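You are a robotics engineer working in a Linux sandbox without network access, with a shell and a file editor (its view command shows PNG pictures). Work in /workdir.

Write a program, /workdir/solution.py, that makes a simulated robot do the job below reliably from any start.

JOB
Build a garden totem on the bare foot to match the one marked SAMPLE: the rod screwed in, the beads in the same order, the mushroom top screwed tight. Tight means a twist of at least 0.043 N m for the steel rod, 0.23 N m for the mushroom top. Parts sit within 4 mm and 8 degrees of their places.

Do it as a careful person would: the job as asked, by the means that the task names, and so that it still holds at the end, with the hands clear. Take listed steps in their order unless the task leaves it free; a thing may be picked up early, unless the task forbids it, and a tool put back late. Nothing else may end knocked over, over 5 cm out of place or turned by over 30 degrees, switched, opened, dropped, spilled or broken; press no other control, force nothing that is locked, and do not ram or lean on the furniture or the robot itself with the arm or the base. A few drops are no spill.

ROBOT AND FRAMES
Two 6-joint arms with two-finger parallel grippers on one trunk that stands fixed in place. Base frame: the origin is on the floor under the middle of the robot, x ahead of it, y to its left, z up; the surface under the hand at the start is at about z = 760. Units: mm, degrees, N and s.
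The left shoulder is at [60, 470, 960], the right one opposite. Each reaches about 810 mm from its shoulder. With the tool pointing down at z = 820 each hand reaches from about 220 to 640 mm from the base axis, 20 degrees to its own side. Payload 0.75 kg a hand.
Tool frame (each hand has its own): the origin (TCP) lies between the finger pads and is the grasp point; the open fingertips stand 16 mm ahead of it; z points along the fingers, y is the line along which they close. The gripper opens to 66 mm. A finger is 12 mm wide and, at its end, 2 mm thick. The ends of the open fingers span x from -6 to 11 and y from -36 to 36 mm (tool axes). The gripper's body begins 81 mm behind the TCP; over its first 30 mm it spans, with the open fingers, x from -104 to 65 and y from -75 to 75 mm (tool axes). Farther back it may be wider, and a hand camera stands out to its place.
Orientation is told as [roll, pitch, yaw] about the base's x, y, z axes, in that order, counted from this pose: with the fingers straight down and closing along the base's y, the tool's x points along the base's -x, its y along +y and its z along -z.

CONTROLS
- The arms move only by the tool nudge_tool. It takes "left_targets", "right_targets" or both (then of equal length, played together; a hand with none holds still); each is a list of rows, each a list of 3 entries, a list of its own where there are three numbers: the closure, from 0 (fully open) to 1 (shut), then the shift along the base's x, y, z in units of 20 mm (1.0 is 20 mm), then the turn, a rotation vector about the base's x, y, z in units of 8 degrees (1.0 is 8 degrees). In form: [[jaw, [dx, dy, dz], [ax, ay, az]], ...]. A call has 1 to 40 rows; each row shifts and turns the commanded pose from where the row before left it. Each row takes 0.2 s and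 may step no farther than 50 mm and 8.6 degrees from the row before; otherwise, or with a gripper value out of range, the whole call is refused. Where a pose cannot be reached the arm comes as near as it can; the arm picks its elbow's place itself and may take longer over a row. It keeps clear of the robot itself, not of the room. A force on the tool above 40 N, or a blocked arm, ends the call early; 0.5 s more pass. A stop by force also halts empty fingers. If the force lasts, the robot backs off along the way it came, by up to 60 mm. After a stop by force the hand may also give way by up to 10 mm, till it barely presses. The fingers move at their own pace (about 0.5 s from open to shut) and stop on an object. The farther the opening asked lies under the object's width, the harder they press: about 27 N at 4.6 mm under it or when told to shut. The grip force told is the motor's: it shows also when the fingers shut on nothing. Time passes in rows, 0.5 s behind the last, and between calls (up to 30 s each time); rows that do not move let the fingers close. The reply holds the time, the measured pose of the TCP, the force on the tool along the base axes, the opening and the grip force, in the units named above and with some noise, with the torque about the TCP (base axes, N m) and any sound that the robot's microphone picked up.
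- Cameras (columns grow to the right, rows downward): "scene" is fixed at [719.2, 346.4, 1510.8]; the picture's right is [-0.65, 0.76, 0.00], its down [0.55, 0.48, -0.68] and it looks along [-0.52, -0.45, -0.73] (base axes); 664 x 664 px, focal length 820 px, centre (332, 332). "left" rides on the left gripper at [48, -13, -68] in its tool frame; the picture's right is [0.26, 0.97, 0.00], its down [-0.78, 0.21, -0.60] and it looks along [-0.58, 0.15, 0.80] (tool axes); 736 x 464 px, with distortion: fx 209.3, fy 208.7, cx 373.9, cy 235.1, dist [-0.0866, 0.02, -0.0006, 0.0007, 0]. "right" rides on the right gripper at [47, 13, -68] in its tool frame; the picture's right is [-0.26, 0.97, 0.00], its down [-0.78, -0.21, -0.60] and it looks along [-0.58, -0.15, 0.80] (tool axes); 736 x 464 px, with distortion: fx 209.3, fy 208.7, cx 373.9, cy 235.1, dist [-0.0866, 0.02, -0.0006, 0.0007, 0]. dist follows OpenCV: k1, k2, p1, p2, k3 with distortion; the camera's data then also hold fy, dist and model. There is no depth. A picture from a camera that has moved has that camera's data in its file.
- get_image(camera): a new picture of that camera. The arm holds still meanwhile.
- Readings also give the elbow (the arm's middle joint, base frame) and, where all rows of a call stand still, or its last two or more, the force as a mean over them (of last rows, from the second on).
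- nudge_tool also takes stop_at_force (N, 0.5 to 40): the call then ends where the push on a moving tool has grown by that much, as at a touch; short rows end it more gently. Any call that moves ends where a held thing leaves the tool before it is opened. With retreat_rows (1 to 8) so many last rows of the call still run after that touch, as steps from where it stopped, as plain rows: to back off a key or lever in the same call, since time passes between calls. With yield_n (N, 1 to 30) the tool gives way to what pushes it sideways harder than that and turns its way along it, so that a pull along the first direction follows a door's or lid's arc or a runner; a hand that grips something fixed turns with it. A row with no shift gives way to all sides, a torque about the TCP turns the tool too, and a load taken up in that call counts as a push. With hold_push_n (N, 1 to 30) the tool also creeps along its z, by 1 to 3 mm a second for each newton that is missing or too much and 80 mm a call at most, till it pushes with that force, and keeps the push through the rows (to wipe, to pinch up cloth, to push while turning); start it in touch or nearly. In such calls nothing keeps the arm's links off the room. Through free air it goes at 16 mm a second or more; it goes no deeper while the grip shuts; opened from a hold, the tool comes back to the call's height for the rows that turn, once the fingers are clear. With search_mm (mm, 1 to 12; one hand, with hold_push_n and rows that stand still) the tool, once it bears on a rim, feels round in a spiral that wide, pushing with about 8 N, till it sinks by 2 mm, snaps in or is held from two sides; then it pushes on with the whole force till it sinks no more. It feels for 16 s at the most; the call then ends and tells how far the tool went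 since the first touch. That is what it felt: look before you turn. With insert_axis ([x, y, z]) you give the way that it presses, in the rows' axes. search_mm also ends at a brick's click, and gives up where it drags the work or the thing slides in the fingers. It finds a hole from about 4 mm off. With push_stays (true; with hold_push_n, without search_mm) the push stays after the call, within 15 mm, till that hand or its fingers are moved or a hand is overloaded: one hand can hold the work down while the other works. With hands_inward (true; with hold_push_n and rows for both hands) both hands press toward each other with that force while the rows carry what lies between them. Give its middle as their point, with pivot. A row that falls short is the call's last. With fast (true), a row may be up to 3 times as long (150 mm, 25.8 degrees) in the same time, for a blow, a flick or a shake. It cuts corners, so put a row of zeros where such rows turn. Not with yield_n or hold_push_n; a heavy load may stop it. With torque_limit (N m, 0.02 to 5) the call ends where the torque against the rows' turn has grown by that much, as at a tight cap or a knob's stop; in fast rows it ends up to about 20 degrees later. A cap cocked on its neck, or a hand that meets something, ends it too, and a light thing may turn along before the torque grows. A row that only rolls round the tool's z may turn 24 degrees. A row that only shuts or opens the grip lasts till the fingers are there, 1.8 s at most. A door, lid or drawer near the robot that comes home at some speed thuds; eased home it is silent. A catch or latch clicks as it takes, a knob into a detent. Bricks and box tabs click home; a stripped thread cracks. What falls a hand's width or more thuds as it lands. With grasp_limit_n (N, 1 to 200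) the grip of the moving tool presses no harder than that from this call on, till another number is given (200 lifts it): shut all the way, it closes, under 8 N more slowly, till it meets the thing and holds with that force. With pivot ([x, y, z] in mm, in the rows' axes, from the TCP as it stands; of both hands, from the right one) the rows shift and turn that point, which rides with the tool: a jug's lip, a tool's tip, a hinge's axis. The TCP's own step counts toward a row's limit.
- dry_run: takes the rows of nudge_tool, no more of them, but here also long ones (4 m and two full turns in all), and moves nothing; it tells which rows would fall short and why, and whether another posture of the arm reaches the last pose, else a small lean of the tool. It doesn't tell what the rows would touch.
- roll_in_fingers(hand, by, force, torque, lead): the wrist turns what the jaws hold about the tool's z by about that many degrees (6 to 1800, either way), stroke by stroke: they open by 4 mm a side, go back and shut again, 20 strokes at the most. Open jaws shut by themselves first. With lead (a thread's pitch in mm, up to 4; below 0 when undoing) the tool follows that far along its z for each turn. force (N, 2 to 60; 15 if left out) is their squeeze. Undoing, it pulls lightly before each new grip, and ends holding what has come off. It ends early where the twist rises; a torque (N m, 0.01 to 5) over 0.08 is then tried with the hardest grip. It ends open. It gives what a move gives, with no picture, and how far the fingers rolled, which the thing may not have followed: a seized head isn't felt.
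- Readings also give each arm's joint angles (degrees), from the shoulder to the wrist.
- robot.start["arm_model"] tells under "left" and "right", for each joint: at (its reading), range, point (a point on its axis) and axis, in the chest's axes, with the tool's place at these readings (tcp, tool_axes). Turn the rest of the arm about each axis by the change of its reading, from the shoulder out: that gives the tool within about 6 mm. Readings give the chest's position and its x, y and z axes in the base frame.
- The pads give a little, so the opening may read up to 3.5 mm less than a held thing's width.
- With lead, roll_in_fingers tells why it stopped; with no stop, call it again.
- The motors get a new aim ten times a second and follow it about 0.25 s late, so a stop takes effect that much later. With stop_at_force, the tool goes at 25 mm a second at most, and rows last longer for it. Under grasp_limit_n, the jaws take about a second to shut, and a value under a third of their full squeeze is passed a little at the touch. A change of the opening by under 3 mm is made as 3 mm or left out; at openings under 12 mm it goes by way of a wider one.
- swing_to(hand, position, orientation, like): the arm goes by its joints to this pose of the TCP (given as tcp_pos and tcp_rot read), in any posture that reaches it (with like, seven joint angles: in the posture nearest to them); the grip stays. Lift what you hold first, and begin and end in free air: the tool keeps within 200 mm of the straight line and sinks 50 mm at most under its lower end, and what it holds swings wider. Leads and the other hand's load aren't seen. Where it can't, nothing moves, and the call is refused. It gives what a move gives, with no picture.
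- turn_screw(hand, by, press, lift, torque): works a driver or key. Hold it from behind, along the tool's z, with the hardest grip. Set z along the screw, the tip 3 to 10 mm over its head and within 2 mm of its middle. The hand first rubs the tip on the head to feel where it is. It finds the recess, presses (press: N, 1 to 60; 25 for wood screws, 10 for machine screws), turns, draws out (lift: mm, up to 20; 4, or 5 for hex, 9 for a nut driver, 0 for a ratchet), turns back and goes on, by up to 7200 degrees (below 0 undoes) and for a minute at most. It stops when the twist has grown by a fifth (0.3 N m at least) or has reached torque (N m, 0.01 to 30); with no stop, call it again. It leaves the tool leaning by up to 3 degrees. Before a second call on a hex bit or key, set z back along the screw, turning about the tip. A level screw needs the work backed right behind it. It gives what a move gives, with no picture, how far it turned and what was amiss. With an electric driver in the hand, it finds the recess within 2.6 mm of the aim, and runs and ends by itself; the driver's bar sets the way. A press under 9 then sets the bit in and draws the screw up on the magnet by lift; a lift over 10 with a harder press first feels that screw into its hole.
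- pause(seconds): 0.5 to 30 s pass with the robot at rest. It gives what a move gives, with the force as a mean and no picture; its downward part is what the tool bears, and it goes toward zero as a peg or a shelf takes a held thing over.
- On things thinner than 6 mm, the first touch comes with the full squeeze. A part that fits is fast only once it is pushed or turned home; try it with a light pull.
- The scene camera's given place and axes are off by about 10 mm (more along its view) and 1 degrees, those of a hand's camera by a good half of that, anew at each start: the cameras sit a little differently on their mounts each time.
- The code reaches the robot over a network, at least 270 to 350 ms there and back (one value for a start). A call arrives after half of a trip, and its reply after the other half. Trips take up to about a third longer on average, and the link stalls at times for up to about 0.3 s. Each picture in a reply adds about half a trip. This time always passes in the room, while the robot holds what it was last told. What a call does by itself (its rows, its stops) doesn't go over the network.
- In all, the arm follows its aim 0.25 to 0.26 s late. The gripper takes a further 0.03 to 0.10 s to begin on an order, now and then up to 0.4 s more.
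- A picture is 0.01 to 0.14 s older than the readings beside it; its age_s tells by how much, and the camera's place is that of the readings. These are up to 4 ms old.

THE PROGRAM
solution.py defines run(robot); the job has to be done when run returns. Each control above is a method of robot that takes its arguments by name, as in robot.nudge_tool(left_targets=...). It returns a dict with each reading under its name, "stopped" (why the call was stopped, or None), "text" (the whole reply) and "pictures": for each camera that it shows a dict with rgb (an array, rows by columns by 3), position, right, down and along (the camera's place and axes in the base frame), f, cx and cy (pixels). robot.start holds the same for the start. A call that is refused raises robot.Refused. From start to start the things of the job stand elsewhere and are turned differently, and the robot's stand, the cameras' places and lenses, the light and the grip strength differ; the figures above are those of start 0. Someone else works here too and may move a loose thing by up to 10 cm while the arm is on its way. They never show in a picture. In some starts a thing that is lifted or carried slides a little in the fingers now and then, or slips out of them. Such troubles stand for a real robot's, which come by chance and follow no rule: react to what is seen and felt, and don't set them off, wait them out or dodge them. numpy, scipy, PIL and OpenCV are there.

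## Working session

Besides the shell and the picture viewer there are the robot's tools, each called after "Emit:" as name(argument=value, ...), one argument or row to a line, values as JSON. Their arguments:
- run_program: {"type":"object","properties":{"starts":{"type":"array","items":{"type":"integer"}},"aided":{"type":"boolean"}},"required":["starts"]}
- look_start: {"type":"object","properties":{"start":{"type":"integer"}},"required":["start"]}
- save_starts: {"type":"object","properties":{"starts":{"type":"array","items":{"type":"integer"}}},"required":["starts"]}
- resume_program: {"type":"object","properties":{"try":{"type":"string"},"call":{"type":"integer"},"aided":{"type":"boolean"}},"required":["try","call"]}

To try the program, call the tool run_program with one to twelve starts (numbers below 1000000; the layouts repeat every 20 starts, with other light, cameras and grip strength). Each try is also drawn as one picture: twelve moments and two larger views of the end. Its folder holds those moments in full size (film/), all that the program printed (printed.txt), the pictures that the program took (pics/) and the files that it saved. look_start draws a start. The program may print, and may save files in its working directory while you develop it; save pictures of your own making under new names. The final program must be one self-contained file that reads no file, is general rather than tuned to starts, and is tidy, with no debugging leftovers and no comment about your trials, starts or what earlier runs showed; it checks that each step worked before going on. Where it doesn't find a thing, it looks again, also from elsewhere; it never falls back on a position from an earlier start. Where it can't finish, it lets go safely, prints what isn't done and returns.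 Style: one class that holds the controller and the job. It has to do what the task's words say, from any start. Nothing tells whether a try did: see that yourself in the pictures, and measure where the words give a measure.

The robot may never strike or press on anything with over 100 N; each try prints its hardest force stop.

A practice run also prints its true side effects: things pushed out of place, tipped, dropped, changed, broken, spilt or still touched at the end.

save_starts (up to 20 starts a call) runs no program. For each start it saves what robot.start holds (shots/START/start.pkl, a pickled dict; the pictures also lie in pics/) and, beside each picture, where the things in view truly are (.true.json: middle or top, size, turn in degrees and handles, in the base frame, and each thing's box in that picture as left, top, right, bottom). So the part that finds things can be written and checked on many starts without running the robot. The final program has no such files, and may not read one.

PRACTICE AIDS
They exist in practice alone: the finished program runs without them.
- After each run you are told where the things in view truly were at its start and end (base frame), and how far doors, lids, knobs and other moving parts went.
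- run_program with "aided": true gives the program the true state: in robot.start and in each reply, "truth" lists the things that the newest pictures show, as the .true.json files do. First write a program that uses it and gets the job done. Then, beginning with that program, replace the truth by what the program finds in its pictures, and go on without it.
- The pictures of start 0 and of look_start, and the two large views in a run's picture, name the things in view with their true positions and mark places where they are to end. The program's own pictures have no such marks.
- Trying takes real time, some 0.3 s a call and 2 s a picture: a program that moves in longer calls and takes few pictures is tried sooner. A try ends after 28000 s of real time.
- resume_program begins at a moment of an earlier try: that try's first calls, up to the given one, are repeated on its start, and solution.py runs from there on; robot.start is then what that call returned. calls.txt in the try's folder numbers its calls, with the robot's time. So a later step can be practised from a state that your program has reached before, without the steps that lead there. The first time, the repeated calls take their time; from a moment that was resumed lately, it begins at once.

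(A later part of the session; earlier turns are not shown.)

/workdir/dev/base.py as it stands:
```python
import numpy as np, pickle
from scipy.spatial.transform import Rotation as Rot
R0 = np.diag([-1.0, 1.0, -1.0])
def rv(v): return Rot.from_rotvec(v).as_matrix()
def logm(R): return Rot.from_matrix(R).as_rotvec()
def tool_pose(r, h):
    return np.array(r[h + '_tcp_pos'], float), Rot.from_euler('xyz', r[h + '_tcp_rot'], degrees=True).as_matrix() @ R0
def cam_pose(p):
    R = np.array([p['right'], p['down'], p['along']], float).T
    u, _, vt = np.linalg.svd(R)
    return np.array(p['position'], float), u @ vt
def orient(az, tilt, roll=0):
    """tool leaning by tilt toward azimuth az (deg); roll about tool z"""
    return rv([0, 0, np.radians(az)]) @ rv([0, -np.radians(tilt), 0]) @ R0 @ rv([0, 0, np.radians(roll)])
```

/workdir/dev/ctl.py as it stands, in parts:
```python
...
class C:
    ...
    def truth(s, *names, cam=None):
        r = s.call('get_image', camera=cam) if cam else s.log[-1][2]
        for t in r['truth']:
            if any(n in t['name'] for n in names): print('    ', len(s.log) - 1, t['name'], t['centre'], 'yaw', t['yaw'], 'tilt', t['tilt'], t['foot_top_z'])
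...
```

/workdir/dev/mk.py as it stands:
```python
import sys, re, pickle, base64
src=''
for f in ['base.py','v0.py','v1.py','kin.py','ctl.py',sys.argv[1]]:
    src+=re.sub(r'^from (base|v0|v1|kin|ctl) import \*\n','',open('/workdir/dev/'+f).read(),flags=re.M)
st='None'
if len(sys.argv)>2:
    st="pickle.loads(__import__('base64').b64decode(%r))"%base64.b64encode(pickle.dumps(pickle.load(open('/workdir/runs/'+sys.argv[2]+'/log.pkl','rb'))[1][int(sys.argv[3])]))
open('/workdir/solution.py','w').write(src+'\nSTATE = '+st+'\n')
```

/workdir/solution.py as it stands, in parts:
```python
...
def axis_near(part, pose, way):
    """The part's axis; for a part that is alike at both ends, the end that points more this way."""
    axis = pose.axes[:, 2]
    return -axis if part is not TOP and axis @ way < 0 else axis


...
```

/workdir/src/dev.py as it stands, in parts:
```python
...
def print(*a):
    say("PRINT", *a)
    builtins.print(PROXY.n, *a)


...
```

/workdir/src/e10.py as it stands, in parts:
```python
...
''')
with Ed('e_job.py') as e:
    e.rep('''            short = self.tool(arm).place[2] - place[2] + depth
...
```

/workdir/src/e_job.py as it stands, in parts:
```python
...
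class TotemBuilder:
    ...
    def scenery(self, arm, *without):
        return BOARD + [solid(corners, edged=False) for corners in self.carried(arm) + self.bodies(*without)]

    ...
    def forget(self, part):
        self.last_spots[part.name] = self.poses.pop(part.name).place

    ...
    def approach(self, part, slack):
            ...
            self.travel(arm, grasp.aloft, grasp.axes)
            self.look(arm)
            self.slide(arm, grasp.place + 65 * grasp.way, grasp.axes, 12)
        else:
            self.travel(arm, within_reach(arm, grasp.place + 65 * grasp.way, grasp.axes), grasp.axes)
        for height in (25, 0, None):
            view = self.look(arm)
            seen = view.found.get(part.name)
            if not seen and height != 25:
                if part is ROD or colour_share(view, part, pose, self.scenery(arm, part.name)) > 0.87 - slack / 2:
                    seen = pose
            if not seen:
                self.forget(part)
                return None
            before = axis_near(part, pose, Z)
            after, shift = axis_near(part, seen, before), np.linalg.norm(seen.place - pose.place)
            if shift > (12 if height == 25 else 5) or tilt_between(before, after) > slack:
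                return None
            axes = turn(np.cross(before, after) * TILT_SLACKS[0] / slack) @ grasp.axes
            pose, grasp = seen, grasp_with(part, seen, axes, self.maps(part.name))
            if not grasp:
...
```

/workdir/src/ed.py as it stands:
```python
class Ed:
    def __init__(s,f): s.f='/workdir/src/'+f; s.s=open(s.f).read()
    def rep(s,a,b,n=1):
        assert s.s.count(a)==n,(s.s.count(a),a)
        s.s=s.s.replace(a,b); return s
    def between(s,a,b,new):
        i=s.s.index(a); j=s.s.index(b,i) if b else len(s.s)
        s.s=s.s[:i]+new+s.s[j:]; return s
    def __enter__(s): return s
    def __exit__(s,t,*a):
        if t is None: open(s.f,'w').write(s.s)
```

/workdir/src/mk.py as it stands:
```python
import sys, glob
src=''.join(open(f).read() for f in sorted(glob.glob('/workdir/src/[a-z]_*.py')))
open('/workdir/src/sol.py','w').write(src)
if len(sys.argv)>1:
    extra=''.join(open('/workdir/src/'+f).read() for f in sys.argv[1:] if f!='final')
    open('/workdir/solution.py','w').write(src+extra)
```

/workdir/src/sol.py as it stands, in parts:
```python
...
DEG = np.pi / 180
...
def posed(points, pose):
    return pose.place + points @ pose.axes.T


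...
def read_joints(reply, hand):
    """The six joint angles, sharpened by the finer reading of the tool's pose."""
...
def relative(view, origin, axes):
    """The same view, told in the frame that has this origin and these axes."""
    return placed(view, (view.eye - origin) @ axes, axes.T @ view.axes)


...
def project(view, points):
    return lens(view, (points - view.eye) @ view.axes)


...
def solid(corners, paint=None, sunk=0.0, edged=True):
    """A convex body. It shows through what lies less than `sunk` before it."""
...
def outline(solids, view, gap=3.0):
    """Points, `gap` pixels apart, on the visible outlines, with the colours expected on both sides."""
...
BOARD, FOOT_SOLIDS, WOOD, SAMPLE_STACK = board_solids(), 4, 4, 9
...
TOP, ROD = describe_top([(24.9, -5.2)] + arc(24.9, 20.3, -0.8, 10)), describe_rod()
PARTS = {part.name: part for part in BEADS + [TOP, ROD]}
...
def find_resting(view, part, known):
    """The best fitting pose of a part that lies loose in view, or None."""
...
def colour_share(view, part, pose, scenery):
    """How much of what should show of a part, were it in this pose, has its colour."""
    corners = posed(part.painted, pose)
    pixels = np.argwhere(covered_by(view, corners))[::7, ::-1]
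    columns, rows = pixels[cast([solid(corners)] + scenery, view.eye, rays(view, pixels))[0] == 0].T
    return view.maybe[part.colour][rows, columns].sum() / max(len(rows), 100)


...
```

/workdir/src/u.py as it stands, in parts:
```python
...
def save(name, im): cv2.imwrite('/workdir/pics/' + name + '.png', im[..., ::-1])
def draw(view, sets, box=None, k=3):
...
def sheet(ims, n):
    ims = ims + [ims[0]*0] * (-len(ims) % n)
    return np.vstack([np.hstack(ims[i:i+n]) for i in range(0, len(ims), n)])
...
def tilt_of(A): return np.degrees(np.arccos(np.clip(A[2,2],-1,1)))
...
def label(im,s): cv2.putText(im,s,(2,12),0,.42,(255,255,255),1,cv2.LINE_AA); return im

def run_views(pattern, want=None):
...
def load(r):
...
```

```bash
cd /workdir; sed -n '/STEP add green/,/pick_up green/p' runs/036_start221/log.txt | sed -E 's/dq \[[^]]*\] foot \[[^]]*\] cpu [0-9.]+//' | cut -c1-210; echo; sed -n '/STEP add pink/,/pick_up pink/p' runs/036_start239/log.txt | sed -E 's/dq \[[^]]*\] foot \[[^]]*\] cpu [0-9.]+//'| cut -c1-210; echo;  sed -n '/STEP add yellow/,/pick_up yellow/p' runs/036_start239/log.txt | sed -E 's/dq \[[^]]*\] foot \[[^]]*\] cpu [0-9.]+//'| cut -c1-210
```

```text
 209   375 == STEP add green bead
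 209   375   grasp green bead right pose pose([-156.5 -244.9    8.9] z[-0.99, 0.09, 0.1] q0.48) true [-157. -241.    9.] t7 y175 q [ 66.8  27.3 120.6 -68.3  36.7 -46. ] lean 47 lack 0.0 ease 0.6
 213   390   look right q0.48 at [-158.5 -256.2   77.5]  | gr [-0.6  0.4 -0.9] t0/7 q0.46; mu [-0.2  0.2 -0.5] t0/0 q0.59
 213   390   approach green bead 0.20 -> None | true [-157. -241.    9.] t7 y175
 213   390   grasp green bead left pose pose([-157.6 -240.6    8.1] z[0.0, -0.0, 1.0] q0.46) true [-157. -241.    9.] t7 y175 q [-67.4  55.4  58.2   1.8  35.2   2.7] lean 31 lack 5.8 ease 1.0
 217   406   look left q0.52 at [-162.7 -240.9   88.3]  | gr [-1.2  0.2  0.6] t12/7 q0.47
 217   406   approach green bead 0.20 -> None | true [-157. -241.    9.] t7 y175
 217   406   grasp green bead left pose pose([-158.2 -240.8    9.6] z[-0.22, -0.04, 0.98] q0.47) true [-157. -241.    9.] t7 y175 q [-66.5  55.7  58.6  -2.9  34.2  35.3] lean 32 lack 1.1 ease 0.9
 220   411   look left q0.41 at [-172.7 -238.4   80.7]  | gr [-1.1 -0.   0.8] t15/7 q0.41
 222   414   look left q0.41 at [-164.9 -241.1   44.8]  | gr [-1.5  0.3  1.4] t95/7 q0.51
 222   414   approach green bead 0.30 -> None | true [-157. -241.    9.] t7 y175
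 222   414   grasp green bead right pose pose([-158.5 -240.7   10.4] z[-1.0, 0.02, -0.09] q0.51) true [-157. -241.    9.] t7 y175 q [37.7 45.1 83.4 32.  79.5 20.3] lean 47 lack 0.0 ease 0.8
 226   427   look right q0.38 at [-150.2 -248.2   79.9]  | gr [-0.1  1.  -2.4] t16/7 q0.51
 226   427   approach green bead 0.30 -> None | true [-157. -241.    9.] t7 y175
 226   427   grasp green bead right pose pose([-157.1 -240.     6.6] z[-0.26, -0.12, 0.96] q0.51) true [-157. -241.    9.] t7 y175 q [  46.5   47.    75.9   11.8   85.8 -162. ] lean 46 lack 0.0 ease 0.6
 229   438   look right q0.20 at [-156.5 -240.3   80.9]  | gr [-1.7  0.7 -1.4] t0/7 q0.51
 231   441   look right q0.12 at [-155.  -240.3   40. ]  | gr [-2.2  0.1 -0.7] t0/7 q0.51
 235   446   look right q0.14 at [-155.1 -239.3   16. ]  | gr [-0.6  0.3  1.1] t9/7 q0.49
 240   453   approach green bead 0.45 -> pose([-155.7 -239.6   17. ] z[-0.5, -0.25, -0.83]) | true [-157. -241.    9.] t7 y175
 242   456   pick_up green bead -> right | true [-157. -240.   50.] t6 y175

 389   798 == STEP add pink bead
 389   798   grasp pink bead right pose pose([-121.6  281.1   -2.5] z[0.0, 0.0, 1.0] q0.50) true [-121.2  283.5   -2. ] t0 y-122 q [ 46.4  51.8  71.4  49.5  59.3 -96.9] lean 39 lack 6.4 ease 0.7
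 392   806   look right q0.02 at [-123.2  276.9   79.3]  | pi [-1.4  1.5 -0.2] t0/0 q0.52
 394   808   look right q0.02 at [-125.   281.3   34.4]  | 
 394   808   approach pink bead 0.20 -> None | true [-58.3 295.6  -2. ] t0 y-128
 396   814   look right q0.43 at [-167.   253.   221.4]  | pi [-2.5 -1.3 -0.6] t0/0 q0.55; pu [-0.5 -0.7 -0. ] t0/0 q0.63; mu [-2.4 -0.5 -0.5] t0/0 q0.78
 396   814   view_spot [-122.6  285.     0. ] 300 0.09 -> view 
 396   814   grasp pink bead right pose pose([-60.8 294.2  -2.6] z[0.0, -0.0, 1.0] q0.55) true [-58.3 295.6  -2. ] t0 y-128 q [ 50.6  54.1  66.3  47.6  42.6 -71.4] lean 40 lack 6.5 ease 0.7
 399   820   look right q0.03 at [-61.1 290.9  77.2]  | pi [-1.6 -1.4 -1.5] t0/0 q0.49; mu [-0.4 -1.1 -1.1] t0/0 q0.50
 401   822   look right q0.02 at [-62.  290.3  36.5]  | pi [-1.6 -0.8 -1.8] t0/0 q0.45; mu [-1.1 -0.8 -0.4] t0/0 q0.34
 407   830   look right q0.07 at [-62.  293.1   9.9]  | pi [-2.   0.4 -2.2] t0/0 q0.35
 407   830   approach pink bead 0.20 -> None | true [-58.3 295.6  -2. ] t0 y-128
 407   830   grasp pink bead right pose pose([-60.2 296.   -4.2] z[0.01, 0.01, 1.0] q0.35) true [-58.3 295.6  -2. ] t0 y-128 q [ 55.9  48.6  81.7  69.   15.1 -72.2] lean 47 lack 8.0 ease 0.3
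 410   834   look right q0.15 at [-64.4 295.1  73.2]  | mu [-0.2 -0.4 -1.6] t0/0 q0.43
 410   834   approach pink bead 0.30 -> None | true [-58.3 295.6  -2. ] t0 y-128
 412   838   look right q0.40 at [-149.1  255.7  206.8]  | pi [-2.7 -1.2 -0.6] t0/0 q0.58; pu [-1.  -0.1 -0.1] t0/0 q0.59; mu [-2.9 -0.4 -0.5] t0/0 q0.73
 412   838   view_spot [-60.2 296.    0. ] 300 0.09 -> view 
 412   838   grasp pink bead right pose pose([-61.  294.4  -2.6] z[0.0, 0.0, 1.0] q0.58) true [-58.3 295.6  -2. ] t0 y-128 q [ 67.7  55.2  63.9 -44.7  45.9  82.7] lean 39 lack 6.6 ease 0.7
 415   844   look right q0.21 at [-65.4 297.   74.5]  | pi [-2.9  1.2 -0.9] t0/0 q0.51; mu [-2.1  1.5 -1.1] t0/0 q0.63
 417   847   look right q0.18 at [-63.1 297.8  36.3]  | pi [-2.2  0.6 -1.6] t0/0 q0.47; mu [-3.8  2.6  0. ] t0/0 q0.54
 420   851   look right q0.16 at [-63.  296.8  10.4]  | 
 420   851   approach pink bead 0.30 -> pose([-63.1 297.4  10.6] z[0.58, -0.27, -0.77]) | true [-58.3 295.6  -2. ] t0 y-128
 422   855   pick_up pink bead -> right | true [-59.7 297.   38. ] t1 y-128

 313   671 == STEP add yellow bead
 313   671   grasp yellow bead right pose pose([-8.6 96.1  7.5] z[-0.0, -0.0, 1.0] q0.57) true [-6.7 96.9  8. ] t0 y-71 q [ 46.1  56.1  60.4 -32.5  35.3  54.9] lean 40 lack 6.4 ease 0.5
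 316   676   look right q0.36 at [-10.1 100.9  87.9]  | 
 316   676   approach yellow bead 0.20 -> None | true [-6.7 96.9  8. ] t0 y-71
 318   679   look right q0.42 at [-105.9   81.9  205.9]  | ye [-1.4 -0.4 -0.5] t0/0 q0.55; gr [-1.2 -1.3 -0.1] t0/0 q0.48; mu [-0.8 -1.  -0.7] t0/0 q0.67
 318   679   view_spot [-8.6 96.1  0. ] 300 0.09 -> view 
 318   679   grasp yellow bead right pose pose([-8.1 96.4  7.5] z[-0.0, -0.0, 1.0] q0.55) true [-6.7 96.9  8. ] t0 y-71 q [40.3 53.8 64.9  8.8 26.  -5.8] lean 39 lack 6.4 ease 0.5
 321   685   look right q0.38 at [-12.7  93.7  88.3]  | 
 321   685   approach yellow bead 0.20 -> None | true [-6.7 96.9  8. ] t0 y-71
 323   688   look right q0.42 at [-104.9   84.   204.6]  | ye [-1.4 -0.6 -0.5] t0/0 q0.55; gr [-1.3 -1.4 -0.1] t0/0 q0.45; mu [-0.7 -1.  -0.6] t0/0 q0.61
 323   688   view_spot [-8.1 96.4  0. ] 300 0.09 -> view 
 323   688   grasp yellow bead right pose pose([-8.1 96.3  7.5] z[-0.0, -0.0, 1.0] q0.55) true [-6.7 96.9  8. ] t0 y-71 q [ 50.5  67.2  37.5 -38.2  61.6  77. ] lean 40 lack 6.4 ease 0.4
 326   694   look right q0.37 at [ -9.3 100.8  86.2]  | ye [-1.3  1.5  0.2] t0/0 q0.56; gr [-1.6 -0.   0.4] t0/0 q0.38
 328   696   look right q0.36 at [ -8.9 101.4  47.3]  | ye [-1.6  2.  -0.2] t0/0 q0.49; gr [-2.1 -0.8 -0.2] t34/0 q0.33
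 330   699   look right q0.40 at [ -9.2 101.1  19.9]  | ye [-1.4  2.  -0.1] t0/0 q0.40
 330   699   approach yellow bead 0.30 -> pose([-10.  101.2  20.6] z[0.41, -0.49, -0.77]) | true [-6.7 96.9  8. ] t0 y-71
 332   704   pick_up yellow bead -> right | true [-7.4 96.2 47. ] t0 y-72
```

```bash
cd /workdir/src; cat > t55.py <<'EOF'
from u import *
V={r.tag:r for r in run_views('036*')}
ims=[]
for t,name in [('036/239:316','yellow bead'),('036/239:321','yellow bead'),('036/239:410','pink bead'),('036/239:420','pink bead')]:
    r=V[t]; v=load(r); part=PARTS[name]; p=Record(**r.poses[name])
    e=outline(part.solids,relative(v,p.place,p.axes),6)
    f=find_resting(v,part,p); c=project(v,p.place).astype(int)
    sc=BOARD+[solid(c_,edged=False) for c_ in v.carried+[posed(PARTS[n].bulk,Record(**q)) for n,q in r.poses.items() if n!=name]]
    print(t,'share %.2f'%colour_share(v,part,p,sc),f and (f.place,f.quality,tilt_of(f.axes)),p.place, r.truth[name]['p'], 'white',v.white)
    b=(c[0]-130,c[1]-100,c[0]+130,c[1]+100)
    im=draw(v,[e.pixels],b,2)
    m=cv2.resize((np.stack([v.surely[part.colour],v.maybe[part.colour],v.maybe[part.colour]],-1)*255).astype(np.uint8)[max(b[1],0):b[3],b[0]:b[2]],(130,100))
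    im[-100:,:130]=m
    ims.append(label(im,t))
save('a',sheet(ims,2))
EOF
python3 t55.py
```

```text
036/239:316 share 0.89 None [-8.58 96.05  7.52] [-6.67 96.87  8.  ] white [163.72 156.04 135.38]
036/239:321 share 0.90 None [-8.06 96.44  7.49] [-6.67 96.87  8.  ] white [146.02 136.26 109.23]
036/239:410 share 0.96 None [-60.25 296.02  -4.16] [-58.28 295.57  -2.  ] white [166.37 154.95 133.85]
036/239:420 share 0.94 None [-60.47 296.21  -3.62] [-58.28 295.57  -2.  ] white [188.5  182.42 176.15]
```

View /workdir/pics/a.png

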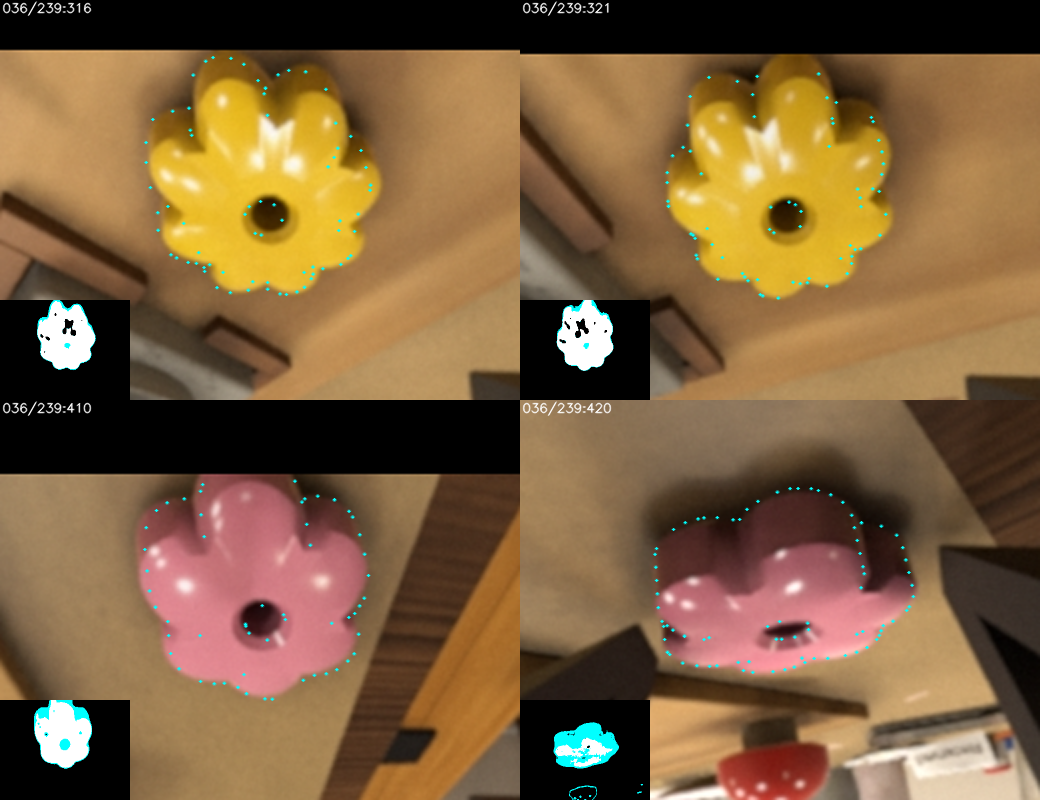

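```bash
cd /workdir/src; cat > e11.py <<'EOF'
from ed import Ed
with Ed('e_job.py') as e:
    e.rep('''            if not seen and height != 25:
                if part is ROD or colour_share(view, part, pose, self.scenery(arm, part.name)) > 0.87 - slack / 2:
                    seen = pose
            if not seen:
''','''            if not seen and part is ROD:
                seen = height != 25 and pose  # close by, the camera sees the rod end on
            elif not seen:
                seen = colour_share(view, part, pose, self.scenery(arm, part.name)) > 0.87 - slack / 2 and pose
            if not seen:
''')
EOF
python3 e11.py; sed -n '/def approach/,/def pick_up/p' e_job.py
```

```text
    def approach(self, part, slack):
        """Brings the open fingers round a part, looking on the way; None if it shifts, or tilts by over `slack`."""
        pose = self.find(part)
        grasp = self.plan_grasp(part, pose)
        arm = grasp.arm
        self.set_jaws(arm, grasp.opening)
        if grasp.ease < 0.3 or part is ROD:
            self.travel(arm, grasp.aloft, grasp.axes)
            self.look(arm)
            self.slide(arm, grasp.place + 65 * grasp.way, grasp.axes, 12)
        else:
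            self.travel(arm, within_reach(arm, grasp.place + 65 * grasp.way, grasp.axes), grasp.axes)
        for height in (25, 0, None):
            view = self.look(arm)
            seen = view.found.get(part.name)
            if not seen and part is ROD:
                seen = height != 25 and pose  # close by, the camera sees the rod end on
            elif not seen:
                seen = colour_share(view, part, pose, self.scenery(arm, part.name)) > 0.87 - slack / 2 and pose
            if not seen:
                self.forget(part)
                return None
            before = axis_near(part, pose, Z)
            after, shift = axis_near(part, seen, before), np.linalg.norm(seen.place - pose.place)
            if shift > (12 if height == 25 else 5) or tilt_between(before, after) > slack:
                return None
            axes = turn(np.cross(before, after) * TILT_SLACKS[0] / slack) @ grasp.axes
            pose, grasp = seen, grasp_with(part, seen, axes, self.maps(part.name))
            if not grasp:
                return None
            if height is not None:
                self.slide(arm, grasp.place + height * grasp.way, grasp.axes, 12)
            if height != 25:
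                self.settle(arm, grasp.place, grasp.axes, leeway=1.0)
        grasp.arm = arm
        return grasp

    def pick_up(self, part):
```

```bash
cd /workdir/src; cat > e12.py <<'EOF'
from ed import Ed
with Ed('e_job.py') as e:
    e.between('''            seen = view.found.get(part.name)
            if not seen and part is ROD:''','''            before = axis_near(part, pose, Z)''','''            if part is ROD:  # close by, the camera sees the rod end on and can't make it out
                plausible = height != 25
            else:
                plausible = colour_share(view, part, pose, self.scenery(arm, part.name)) > 0.87 - slack / 2
            if part.name not in view.found and not plausible:
                self.forget(part)
                return None
            seen = view.found.get(part.name, pose)
''')
    e.rep('''            before = axis_near(part, pose, Z)
            after, shift''','''            before = axis_near(part, pose, Z)
            after, shift''')
EOF
python3 e12.py; python3 mk.py final; awk 'length>120{print FILENAME": "FNR": "$0}' ../solution.py; wc ../solution.py; cd ..; python3 -c "
import ast,re
s=open('solution.py').read(); t=ast.parse(s)
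print([n.name for n in t.body if isinstance(n,ast.ClassDef)])
names=[n.name for n in ast.walk(t) if isinstance(n,ast.FunctionDef)]+[x.id for n in t.body if isinstance(n,ast.Assign) for x in ast.walk(n) if isinstance(x,ast.Name) and isinstance(x.ctx,ast.Store)]
print([n for n in set(names) if len(re.findall(r'\b'+n+r'\b',s))<2])
print(re.findall(r'open\(|truth|pickle|print\(.*',s))
import solution"; grep -n "#" solution.py | cut -c1-150; md5sum solution.py
```

```text
 1728 10967 87955 ../solution.py
['TotemBuilder']
['__init__']
['print("Trouble:", trouble)', 'print("Not done:", ", ".join([name] + [later[0] for later in steps]))']
19:# The arms: two links and a wrist whose three axes meet.
24:JOINT_JERK = np.array([0.08, 0.1, 0.15, 0.18, 0.18, 0.2]) * DEG  # scatter of a stop, by friction
27:GRIP_POINT = np.array([2.0, 0, 7])  # where the pads hold best, in the tool's frame
29:BACKWARD = -Z - 0.1 * X  # in the tool's frame, toward the upper end of a held part
31:# The board and what is fixed on it.
40:TOP_TWIST = 0.23  # N m
42:# Colours of upward faces against the grey of the foot, and the shade on upright faces.
49:# Geometry
123:# Kinematics
213:# Cameras and edges
403:FIT_STAGES = ((8, (4, 3, 2, 1.5)), (3, (1.2, 0.8, 0.6, 0.6)))  # reach and blurs, in pixels
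406:# The fingers
449:# The board
562:# The loose parts
612:SEEN, CLEARLY_SEEN = 0.2, 0.42  # shares of a part's outline
623:# For each colour: its range of hues, the least chroma and brightness, and a looser test that holds in shade too.
869:# Room for the arm
921:GRIPPER_BODY = np.r_[skin([(-74, -20, 20, -75, 75), (-100, -26, 24, -75, 75)]),  # the fingers' rail
922:                     skin([(-69, 35, 60, -24, 24), (-82, 22, 65, -24, 24), (-95, 22, 60, -24, 24)]),  # the camera
923:                     skin([(-87, -39, 33, -25, 25), (-100, -39, 33, -40, 40)]),  # the motor
924:                     skin([(-95, -104, -96, -25, 25), (-117, -114, -39, -25, 25)]),  # the housing beside it
925:                     skin([(-115, -39, 39, -39, 39), (-220, -39, 39, -39, 39)], 14)]  # the wrist
1043:# The controller and the job
1071:    # Moving
1199:    # Looking
1278:                arm.mount.rgb = np.maximum(arm.mount.rgb, views[arm.hand].rgb)  # only the fingers stay dark
1337:        if arm.part is not ROD:  # the camera sees the rod end on; its hold is felt instead
1341:    # Planning
1416:    # Handling the parts
1432:            if part is ROD:  # close by, the camera sees the rod end on and can't make it out
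1548:        if arm.part is ROD and 0.3 < reached < 2:  # caught on the hole's chamfer
1600:    # Screwing
1675:    # The job
7c85fa65eae877b617e30868625a0a64  solution.py
```

Emit:
run_program(
  starts=[1000,1001,1002,1003,1004,1005,1006,1007,1008,1009],
  aided=false,
)

```text
start 1000: the program ran to its end; ended at 1045 s after 570 calls; force stops 0; side effects: none; picture: runs/037_start1000/film.png
truly, at the start (base frame, mm): blue bead middle [305.0, -56.0, 785.0], turned 60.0 degrees; yellow bead middle [306.0, -153.0, 778.0], turned -118.0 degrees; green bead middle [484.0, -146.0, 788.0], turned -23.0 degrees; pink bead middle [303.0, 231.0, 768.0], turned 177.0 degrees; purple bead middle [450.0, 66.0, 783.0], turned -89.0 degrees; steel rod middle [415.0, -135.0, 842.0], turned -90.0 degrees; mushroom top middle [369.0, 152.0, 790.0], turned -52.0 degrees; bare totem foot middle [425.0, -50.0, 785.0], turned -90.0 degrees; totem board middle [395.0, -50.0, 780.0], turned -90.0 degrees; sample totem middle [457.0, -235.0, 866.0], turned -90.0 degrees; phone middle [659.0, 183.0, 765.0], turned -126.0 degrees
truly, at the end (base frame, mm): blue bead middle [425.0, -50.0, 815.0], turned 47.0 degrees; yellow bead middle [426.0, -50.0, 838.0], turned -100.0 degrees; green bead middle [425.0, -51.0, 863.0], turned 81.0 degrees; pink bead middle [426.0, -49.0, 889.0], turned -153.0 degrees; purple bead middle [426.0, -49.0, 909.0], turned -99.0 degrees; steel rod middle [425.0, -50.0, 862.0], turned -58.0 degrees; mushroom top middle [434.0, 122.0, 789.0], turned -174.0 degrees; sample totem middle [457.0, -235.0, 866.0], turned -90.0 degrees
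Trouble: stopped in row 4 (left hand): the held thing left the tool; the commanded pose is now the measured one
Trouble: stopped in row 6 (left hand): the held thing left the tool; the commanded pose is now the measured one
Trouble: stopped in row 6 (right hand): the held thing left the tool; the commanded pose is now the measured one
Trouble: stopped in row 5 (left hand): the held thing left the tool; the commanded pose is now the measured one
Trouble: the mushroom top doesn't keep still
Trouble: the mushroom top doesn't keep still
Trouble: the mushroom top doesn't keep still
Trouble: the mushroom top doesn't keep still
Not done: setting the top on the rod, screwing the top tight

start 1001: the program ran to its end; ended at 794 s after 419 calls; force stops 0; side effects: none; picture: runs/037_start1001/film.png
truly, at the start (base frame, mm): blue bead middle [348.0, 12.0, 785.0], turned 70.0 degrees; yellow bead middle [464.0, 265.0, 778.0], turned 45.0 degrees; green bead middle [318.0, -141.0, 780.0], turned 175.0 degrees; pink bead middle [526.0, 380.0, 768.0], turned -165.0 degrees; purple bead middle [312.0, 212.0, 777.0], turned 86.0 degrees; steel rod middle [465.0, 15.0, 842.0], turned -90.0 degrees; mushroom top middle [383.0, 100.0, 790.0], turned -101.0 degrees; bare totem foot middle [475.0, 100.0, 785.0], turned -90.0 degrees; totem board middle [445.0, 100.0, 780.0], turned -90.0 degrees; sample totem middle [507.0, -85.0, 866.0], turned -90.0 degrees; phone middle [709.0, 333.0, 765.0], turned -126.0 degrees
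truly, at the end (base frame, mm): blue bead middle [475.0, 99.0, 815.0], turned 102.0 degrees; yellow bead middle [474.0, 99.0, 838.0], turned 34.0 degrees; green bead middle [475.0, 100.0, 863.0], turned 179.0 degrees; pink bead middle [476.0, 100.0, 889.0], turned -144.0 degrees; purple bead middle [475.0, 99.0, 909.0], turned 83.0 degrees; mushroom top middle [475.0, 100.0, 942.0], turned -169.0 degrees
Trouble: the left arm doesn't get where it should
Trouble: the left arm doesn't get where it should
Trouble: the left arm doesn't get where it should
Trouble: the left arm doesn't get where it should

start 1002: the program ran to its end; ended at 666 s after 368 calls; force stops 0; side effects: none; picture: runs/037_start1002/film.png
truly, at the start (base frame, mm): blue bead middle [262.0, 85.0, 785.0], turned 23.0 degrees; yellow bead middle [254.0, 208.0, 778.0], turned 34.0 degrees; green bead middle [256.0, -92.0, 788.0], turned -90.0 degrees; pink bead middle [348.0, 326.0, 778.0], turned 165.0 degrees; purple bead middle [413.0, 9.0, 783.0], turned -170.0 degrees; steel rod middle [365.0, 15.0, 842.0], turned -90.0 degrees; mushroom top middle [453.0, 183.0, 790.0], turned 75.0 degrees; sample totem middle [407.0, -85.0, 866.0], turned -90.0 degrees; bare totem foot middle [375.0, 100.0, 785.0], turned -90.0 degrees; totem board middle [345.0, 100.0, 780.0], turned -90.0 degrees; painted plate middle [649.0, 33.0, 771.0], turned -90.0 degrees; braided cord middle [633.0, -310.0, 766.0]; phone middle [609.0, 333.0, 765.0], turned -126.0 degrees
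truly, at the end (base frame, mm): blue bead middle [375.0, 99.0, 815.0], turned 34.0 degrees; yellow bead middle [375.0, 101.0, 838.0], turned 41.0 degrees; green bead middle [375.0, 100.0, 863.0], turned -67.0 degrees; pink bead middle [375.0, 100.0, 889.0], turned 142.0 degrees; purple bead middle [376.0, 100.0, 909.0], turned 173.0 degrees; mushroom top middle [376.0, 100.0, 942.0], turned -40.0 degrees; dusty tile middle [555.0, -550.0, 763.0], turned -104.0 degrees

start 1003: the program ran to its end; ended at 552 s after 298 calls; force stops 0; side effects: totem green is still touched; picture: runs/037_start1003/film.png
truly, at the start (base frame, mm): blue bead middle [265.0, -36.0, 780.0], turned 18.0 degrees; yellow bead middle [497.0, 324.0, 768.0], turned -156.0 degrees; green bead middle [460.0, -55.0, 788.0], turned 160.0 degrees; pink bead middle [349.0, 273.0, 778.0], turned -24.0 degrees; purple bead middle [380.0, 132.0, 783.0], turned -90.0 degrees; steel rod middle [415.0, -35.0, 842.0], turned -90.0 degrees; mushroom top middle [379.0, 194.0, 790.0], turned -93.0 degrees; sample totem middle [457.0, -135.0, 866.0], turned -90.0 degrees; bare totem foot middle [425.0, 50.0, 785.0], turned -90.0 degrees; totem board middle [395.0, 50.0, 780.0], turned -90.0 degrees; painted plate middle [699.0, -18.0, 771.0], turned -90.0 degrees
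truly, at the end (base frame, mm): blue bead middle [425.0, 50.0, 815.0], turned 127.0 degrees; yellow bead middle [426.0, 49.0, 838.0], turned 90.0 degrees; green bead middle [311.0, -9.0, 833.0], turned 49.0 degrees; pink bead middle [350.0, 273.0, 778.0], turned -24.0 degrees; purple bead middle [380.0, 132.0, 783.0], turned -90.0 degrees; steel rod middle [425.0, 50.0, 862.0], turned -92.0 degrees; mushroom top middle [379.0, 194.0, 790.0], turned -93.0 degrees; totem board middle [395.0, 50.0, 780.0], turned -90.0 degrees; bare totem foot middle [425.0, 50.0, 785.0], turned -91.0 degrees; sample totem middle [457.0, -135.0, 866.0], turned -90.0 degrees; painted plate middle [699.0, -18.0, 771.0], turned -90.0 degrees
truly, parts that move: phone side button slides from 0 (shut) to 1 (open) mm: -0 at the start, -0 to -0 on the way, -0 at the end
Trouble: the left arm doesn't get where it should
Trouble: stopped in row 10 (left hand): the held thing left the tool; the commanded pose is now the measured one
Trouble: the right arm doesn't get where it should
Trouble: the right arm doesn't get where it should
Trouble: the right arm doesn't get where it should
Trouble: the right arm doesn't get where it should
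Trouble: the right arm doesn't get where it should
Not done: threading the green bead, threading the pink bead, threading the purple bead, setting the top on the rod, screwing the top tight
Trouble: the right arm doesn't get where it should
Trouble: the right arm doesn't get where it should
Trouble: the right arm doesn't get where it should
Trouble: the right arm doesn't get where it should
Trouble: the right arm doesn't get where it should
Trouble: the right arm doesn't get where it should

start 1004: the program ran to its end; ended at 975 s after 472 calls; force stops 0; side effects: none; picture: runs/037_start1004/film.png
truly, at the start (base frame, mm): blue bead middle [380.0, -115.0, 785.0], turned -90.0 degrees; yellow bead middle [547.0, 184.0, 778.0], turned -47.0 degrees; green bead middle [317.0, 58.0, 780.0], turned 138.0 degrees; pink bead middle [384.0, 275.0, 768.0], turned -115.0 degrees; purple bead middle [374.0, -44.0, 783.0], turned 72.0 degrees; steel rod middle [465.0, -85.0, 842.0], turned -90.0 degrees; mushroom top middle [396.0, 98.0, 790.0], turned -19.0 degrees; bare totem foot middle [475.0, 0.0, 785.0], turned -90.0 degrees; totem board middle [445.0, 0.0, 780.0], turned -90.0 degrees; sample totem middle [507.0, -185.0, 866.0], turned -90.0 degrees
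truly, at the end (base frame, mm): blue bead middle [476.0, 1.0, 815.0], turned -72.0 degrees; yellow bead middle [477.0, -1.0, 838.0], turned -64.0 degrees; green bead middle [477.0, -1.0, 863.0], turned 121.0 degrees; pink bead middle [476.0, -1.0, 889.0], turned 98.0 degrees; purple bead middle [476.0, -1.0, 909.0], turned 72.0 degrees; mushroom top middle [476.0, 0.0, 942.0], turned -82.0 degrees

start 1005: the program ran to its end; ended at 977 s after 490 calls; force stops 0; side effects: none; picture: runs/037_start1005/film.png
truly, at the start (base frame, mm): blue bead middle [314.0, -138.0, 780.0], turned -167.0 degrees; yellow bead middle [549.0, 191.0, 778.0], turned -170.0 degrees; green bead middle [420.0, -188.0, 788.0], turned -76.0 degrees; pink bead middle [417.0, 248.0, 774.0], turned -22.0 degrees; purple bead middle [346.0, 105.0, 783.0], turned 134.0 degrees; steel rod middle [465.0, -85.0, 842.0], turned -90.0 degrees; mushroom top middle [365.0, -43.0, 790.0], turned -147.0 degrees; sample totem middle [507.0, -185.0, 866.0], turned -90.0 degrees; bare totem foot middle [475.0, 0.0, 785.0], turned -90.0 degrees; totem board middle [445.0, 0.0, 780.0], turned -90.0 degrees
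truly, at the end (base frame, mm): blue bead middle [477.0, 0.0, 815.0], turned -124.0 degrees; yellow bead middle [477.0, -1.0, 838.0], turned 173.0 degrees; green bead middle [476.0, -1.0, 863.0], turned -17.0 degrees; pink bead middle [477.0, 0.0, 889.0], turned -124.0 degrees; purple bead middle [477.0, 0.0, 909.0], turned 123.0 degrees; mushroom top middle [476.0, 0.0, 942.0], turned 140.0 degrees

start 1006: the program ran to its end; ended at 706 s after 384 calls; force stops 0; side effects: none; picture: runs/037_start1006/film.png
truly, at the start (base frame, mm): blue bead middle [306.0, -317.0, 785.0], turned -117.0 degrees; yellow bead middle [308.0, 71.0, 768.0], turned 58.0 degrees; green bead middle [321.0, -419.0, 788.0], turned 47.0 degrees; pink bead middle [271.0, -199.0, 778.0], turned -116.0 degrees; purple bead middle [249.0, -8.0, 783.0], turned 154.0 degrees; steel rod middle [365.0, -285.0, 842.0], turned -90.0 degrees; mushroom top middle [378.0, -118.0, 790.0], turned 85.0 degrees; sample totem middle [407.0, -385.0, 866.0], turned -90.0 degrees; bare totem foot middle [375.0, -200.0, 785.0], turned -90.0 degrees; totem board middle [345.0, -200.0, 780.0], turned -90.0 degrees; phone middle [609.0, 33.0, 765.0], turned -126.0 degrees; braided cord middle [633.0, -610.0, 766.0]
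truly, at the end (base frame, mm): blue bead middle [375.0, -199.0, 815.0], turned -94.0 degrees; yellow bead middle [375.0, -200.0, 838.0], turned 14.0 degrees; green bead middle [376.0, -200.0, 863.0], turned 109.0 degrees; pink bead middle [376.0, -200.0, 889.0], turned -125.0 degrees; purple bead middle [376.0, -200.0, 909.0], turned 130.0 degrees; steel rod middle [376.0, -199.0, 862.0], turned 10.0 degrees; mushroom top middle [376.0, -199.0, 941.0], turned -44.0 degrees; sample totem middle [408.0, -384.0, 866.0], turned -90.0 degrees; bare totem foot middle [376.0, -199.0, 785.0], turned -89.0 degrees; totem board middle [346.0, -199.0, 780.0], turned -90.0 degrees
truly, parts that move: phone side button slides from 0 (shut) to 1 (open) mm: -0 at the start, -0 to -0 on the way, -0 at the end

start 1007: the program ran to its end; ended at 904 s after 459 calls; force stops 0; side effects: none; picture: runs/037_start1007/film.png
truly, at the start (base frame, mm): blue bead middle [402.0, -65.0, 785.0], turned -94.0 degrees; yellow bead middle [555.0, 155.0, 778.0], turned -90.0 degrees; green bead middle [416.0, 46.0, 788.0], turned -88.0 degrees; pink bead middle [550.0, 341.0, 768.0], turned 26.0 degrees; purple bead middle [399.0, 156.0, 783.0], turned -176.0 degrees; steel rod middle [515.0, -35.0, 842.0], turned -90.0 degrees; mushroom top middle [475.0, 146.0, 790.0], turned -84.0 degrees; sample totem middle [557.0, -135.0, 866.0], turned -90.0 degrees; totem board middle [495.0, 50.0, 780.0], turned -90.0 degrees; bare totem foot middle [525.0, 50.0, 785.0], turned -90.0 degrees; phone middle [759.0, 283.0, 765.0], turned -126.0 degrees
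truly, at the end (base frame, mm): blue bead middle [524.0, 51.0, 815.0], turned -74.0 degrees; yellow bead middle [524.0, 50.0, 838.0], turned -113.0 degrees; green bead middle [524.0, 50.0, 863.0], turned -79.0 degrees; pink bead middle [524.0, 51.0, 889.0], turned 25.0 degrees; purple bead middle [525.0, 51.0, 909.0], turned 153.0 degrees; mushroom top middle [525.0, 50.0, 942.0], turned 169.0 degrees

start 1008: the program ran to its end; ended at 684 s after 389 calls; force stops 0; side effects: none; picture: runs/037_start1008/film.png
truly, at the start (base frame, mm): blue bead middle [314.0, 73.0, 785.0], turned -24.0 degrees; yellow bead middle [424.0, 65.0, 778.0], turned 66.0 degrees; green bead middle [296.0, -96.0, 788.0], turned 5.0 degrees; pink bead middle [408.0, 145.0, 778.0], turned 88.0 degrees; purple bead middle [486.0, 134.0, 783.0], turned 172.0 degrees; steel rod middle [415.0, -135.0, 842.0], turned -90.0 degrees; mushroom top middle [293.0, -7.0, 790.0], turned -123.0 degrees; sample totem middle [457.0, -235.0, 866.0], turned -90.0 degrees; bare totem foot middle [425.0, -50.0, 785.0], turned -90.0 degrees; totem board middle [395.0, -50.0, 780.0], turned -90.0 degrees; painted plate middle [699.0, -118.0, 771.0], turned -90.0 degrees; phone middle [659.0, 183.0, 765.0], turned -126.0 degrees
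truly, at the end (base frame, mm): blue bead middle [425.0, -50.0, 815.0], turned -34.0 degrees; yellow bead middle [425.0, -50.0, 838.0], turned 62.0 degrees; green bead middle [425.0, -49.0, 863.0], turned -4.0 degrees; pink bead middle [426.0, -49.0, 889.0], turned 111.0 degrees; purple bead middle [425.0, -50.0, 909.0], turned 165.0 degrees; mushroom top middle [425.0, -50.0, 942.0], turned 160.0 degrees; sample totem middle [457.0, -235.0, 866.0], turned -90.0 degrees
truly, parts that move: phone side button slides from 0 (shut) to 1 (open) mm: -0 at the start, -0 to -0 on the way, -0 at the end
Trouble: the mushroom top doesn't go in

start 1009: the program ran to its end; ended at 892 s after 439 calls; force stops 0; side effects: none; picture: runs/037_start1009/film.png
truly, at the start (base frame, mm): blue bead middle [439.0, -23.0, 785.0], turned -19.0 degrees; yellow bead middle [375.0, 160.0, 775.0], turned -100.0 degrees; green bead middle [468.0, -123.0, 788.0], turned 126.0 degrees; pink bead middle [507.0, 176.0, 778.0], turned -101.0 degrees; purple bead middle [362.0, -134.0, 773.0], turned 143.0 degrees; steel rod middle [515.0, -35.0, 842.0], turned -90.0 degrees; mushroom top middle [439.0, 70.0, 790.0], turned 1.0 degrees; sample totem middle [557.0, -135.0, 866.0], turned -90.0 degrees; totem board middle [495.0, 50.0, 780.0], turned -90.0 degrees; bare totem foot middle [525.0, 50.0, 785.0], turned -90.0 degrees
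truly, at the end (base frame, mm): blue bead middle [524.0, 50.0, 815.0], turned -55.0 degrees; yellow bead middle [524.0, 50.0, 838.0], turned -1.0 degrees; green bead middle [525.0, 51.0, 863.0], turned 149.0 degrees; pink bead middle [525.0, 51.0, 889.0], turned -109.0 degrees; purple bead middle [526.0, 51.0, 909.0], turned -170.0 degrees; mushroom top middle [525.0, 50.0, 942.0], turned -88.0 degrees
```

```bash
cd /workdir; ls runs/037_start1003 runs/037_start1003/film; tail -32 runs/037_start1003/calls.txt | cut -c1-330; ls runs/037_start1003/pics | tail -12
```

```text
runs/037_start1003:
calls.txt
film
film.png
pics
printed.txt
solution.py

runs/037_start1003/film:
00_0s.png
01_27s.png
02_51s.png
03_77s.png
04_105s.png
05_135s.png
06_170s.png
07_218s.png
08_276s.png
09_366s.png
10_454s.png
11_552s.png
267 504.7 s nudge_tool
268 507.8 s nudge_tool
269 508.9 s swing_to
270 510.6 s nudge_tool
271 512.1 s nudge_tool
272 513.2 s swing_to
273 514.9 s nudge_tool
274 516.5 s nudge_tool
275 517.5 s swing_to
276 519.2 s nudge_tool
277 520.8 s nudge_tool
278 521.9 s swing_to
279 523.8 s nudge_tool
280 525.4 s nudge_tool
281 526.5 s swing_to
282 528.1 s nudge_tool
283 529.6 s nudge_tool
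284 530.7 s swing_to
285 532.4 s nudge_tool
286 533.9 s nudge_tool
287 535.0 s swing_to
288 536.7 s nudge_tool
289 538.4 s nudge_tool
290 539.4 s swing_to
291 541.0 s nudge_tool
292 542.6 s nudge_tool
293 543.7 s swing_to
294 545.4 s nudge_tool
295 547.2 s nudge_tool
296 548.3 s swing_to
297 550.0 s nudge_tool
298 551.5 s nudge_tool
291_left.json
291_left.png
293_left.json
293_left.png
298_right.json
298_right.png
300_right.json
300_right.png
302_right.json
302_right.png
304_right.json
304_right.png
```

View /workdir/runs/037_start1003/film.png

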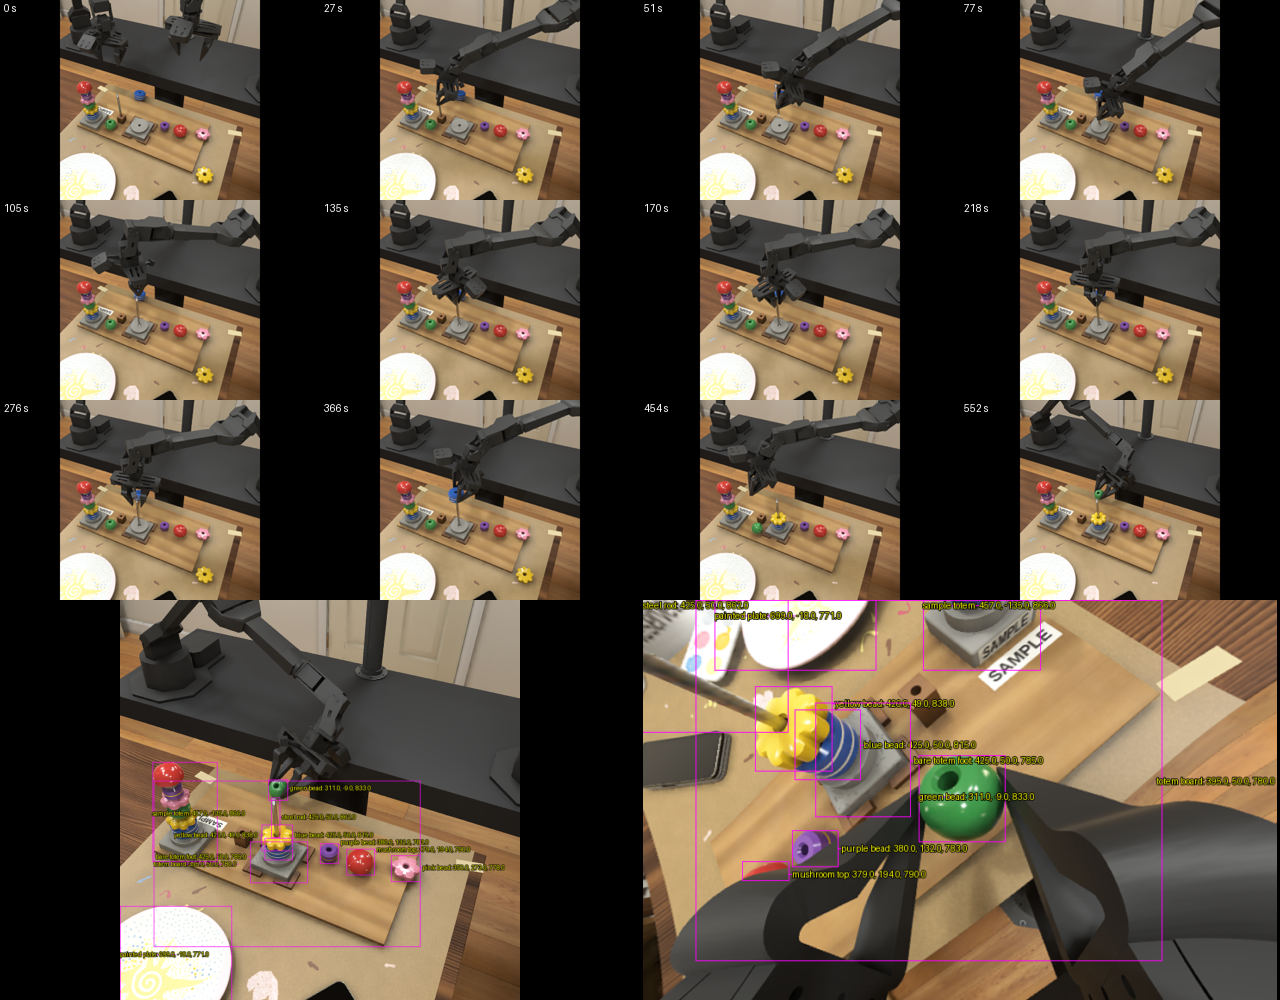

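```bash
cd /workdir; sed -n 235,268p runs/037_start1003/calls.txt | tr '\n' ';'; cat > src/p6.py <<'EOF'


def run(robot):
    np.set_printoptions(suppress=True, precision=1, linewidth=200)
    r = robot.start
    print(r["text"])
    q = read_joints(r, "right"); print("q", q / DEG)
    print({k: v for k, v in r.items() if k not in ("pictures", "text")}.keys())
    jaw = 1.0
    print(robot.dry_run(right_targets=[[jaw, [0, 0, 0.5], [0, 0, 0]]] * 8)["text"])
    for i in range(3):
        r = robot.nudge_tool(right_targets=[[jaw, [0, 0, 0.5], [0, 0, 0]]] * 3)
        print(r["text"]); print("q", read_joints(r, "right") / DEG)
EOF
cd src; python3 mk.py p6.py
```

```text
235 439.0 s get_image;236 441.2 s nudge_tool;237 441.5 s get_image;238 443.6 s nudge_tool;239 444.8 s nudge_tool;240 446.1 s nudge_tool;241 446.4 s get_image;242 448.9 s nudge_tool;243 450.9 s nudge_tool;244 454.1 s nudge_tool;245 455.6 s nudge_tool;246 456.6 s swing_to;247 458.2 s nudge_tool;248 461.8 s nudge_tool;249 462.1 s get_image;250 465.2 s nudge_tool;251 465.5 s get_image;252 468.2 s nudge_tool;253 472.9 s nudge_tool;254 479.0 s nudge_tool;255 479.3 s get_image;256 482.1 s nudge_tool;257 482.3 s get_image;258 484.8 s nudge_tool;259 485.1 s get_image;260 487.1 s nudge_tool;261 487.4 s get_image;262 489.2 s nudge_tool;263 490.4 s nudge_tool;264 491.8 s nudge_tool;265 493.5 s nudge_tool;266 495.8 s nudge_tool;267 504.7 s nudge_tool;268 507.8 s nudge_tool;
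```

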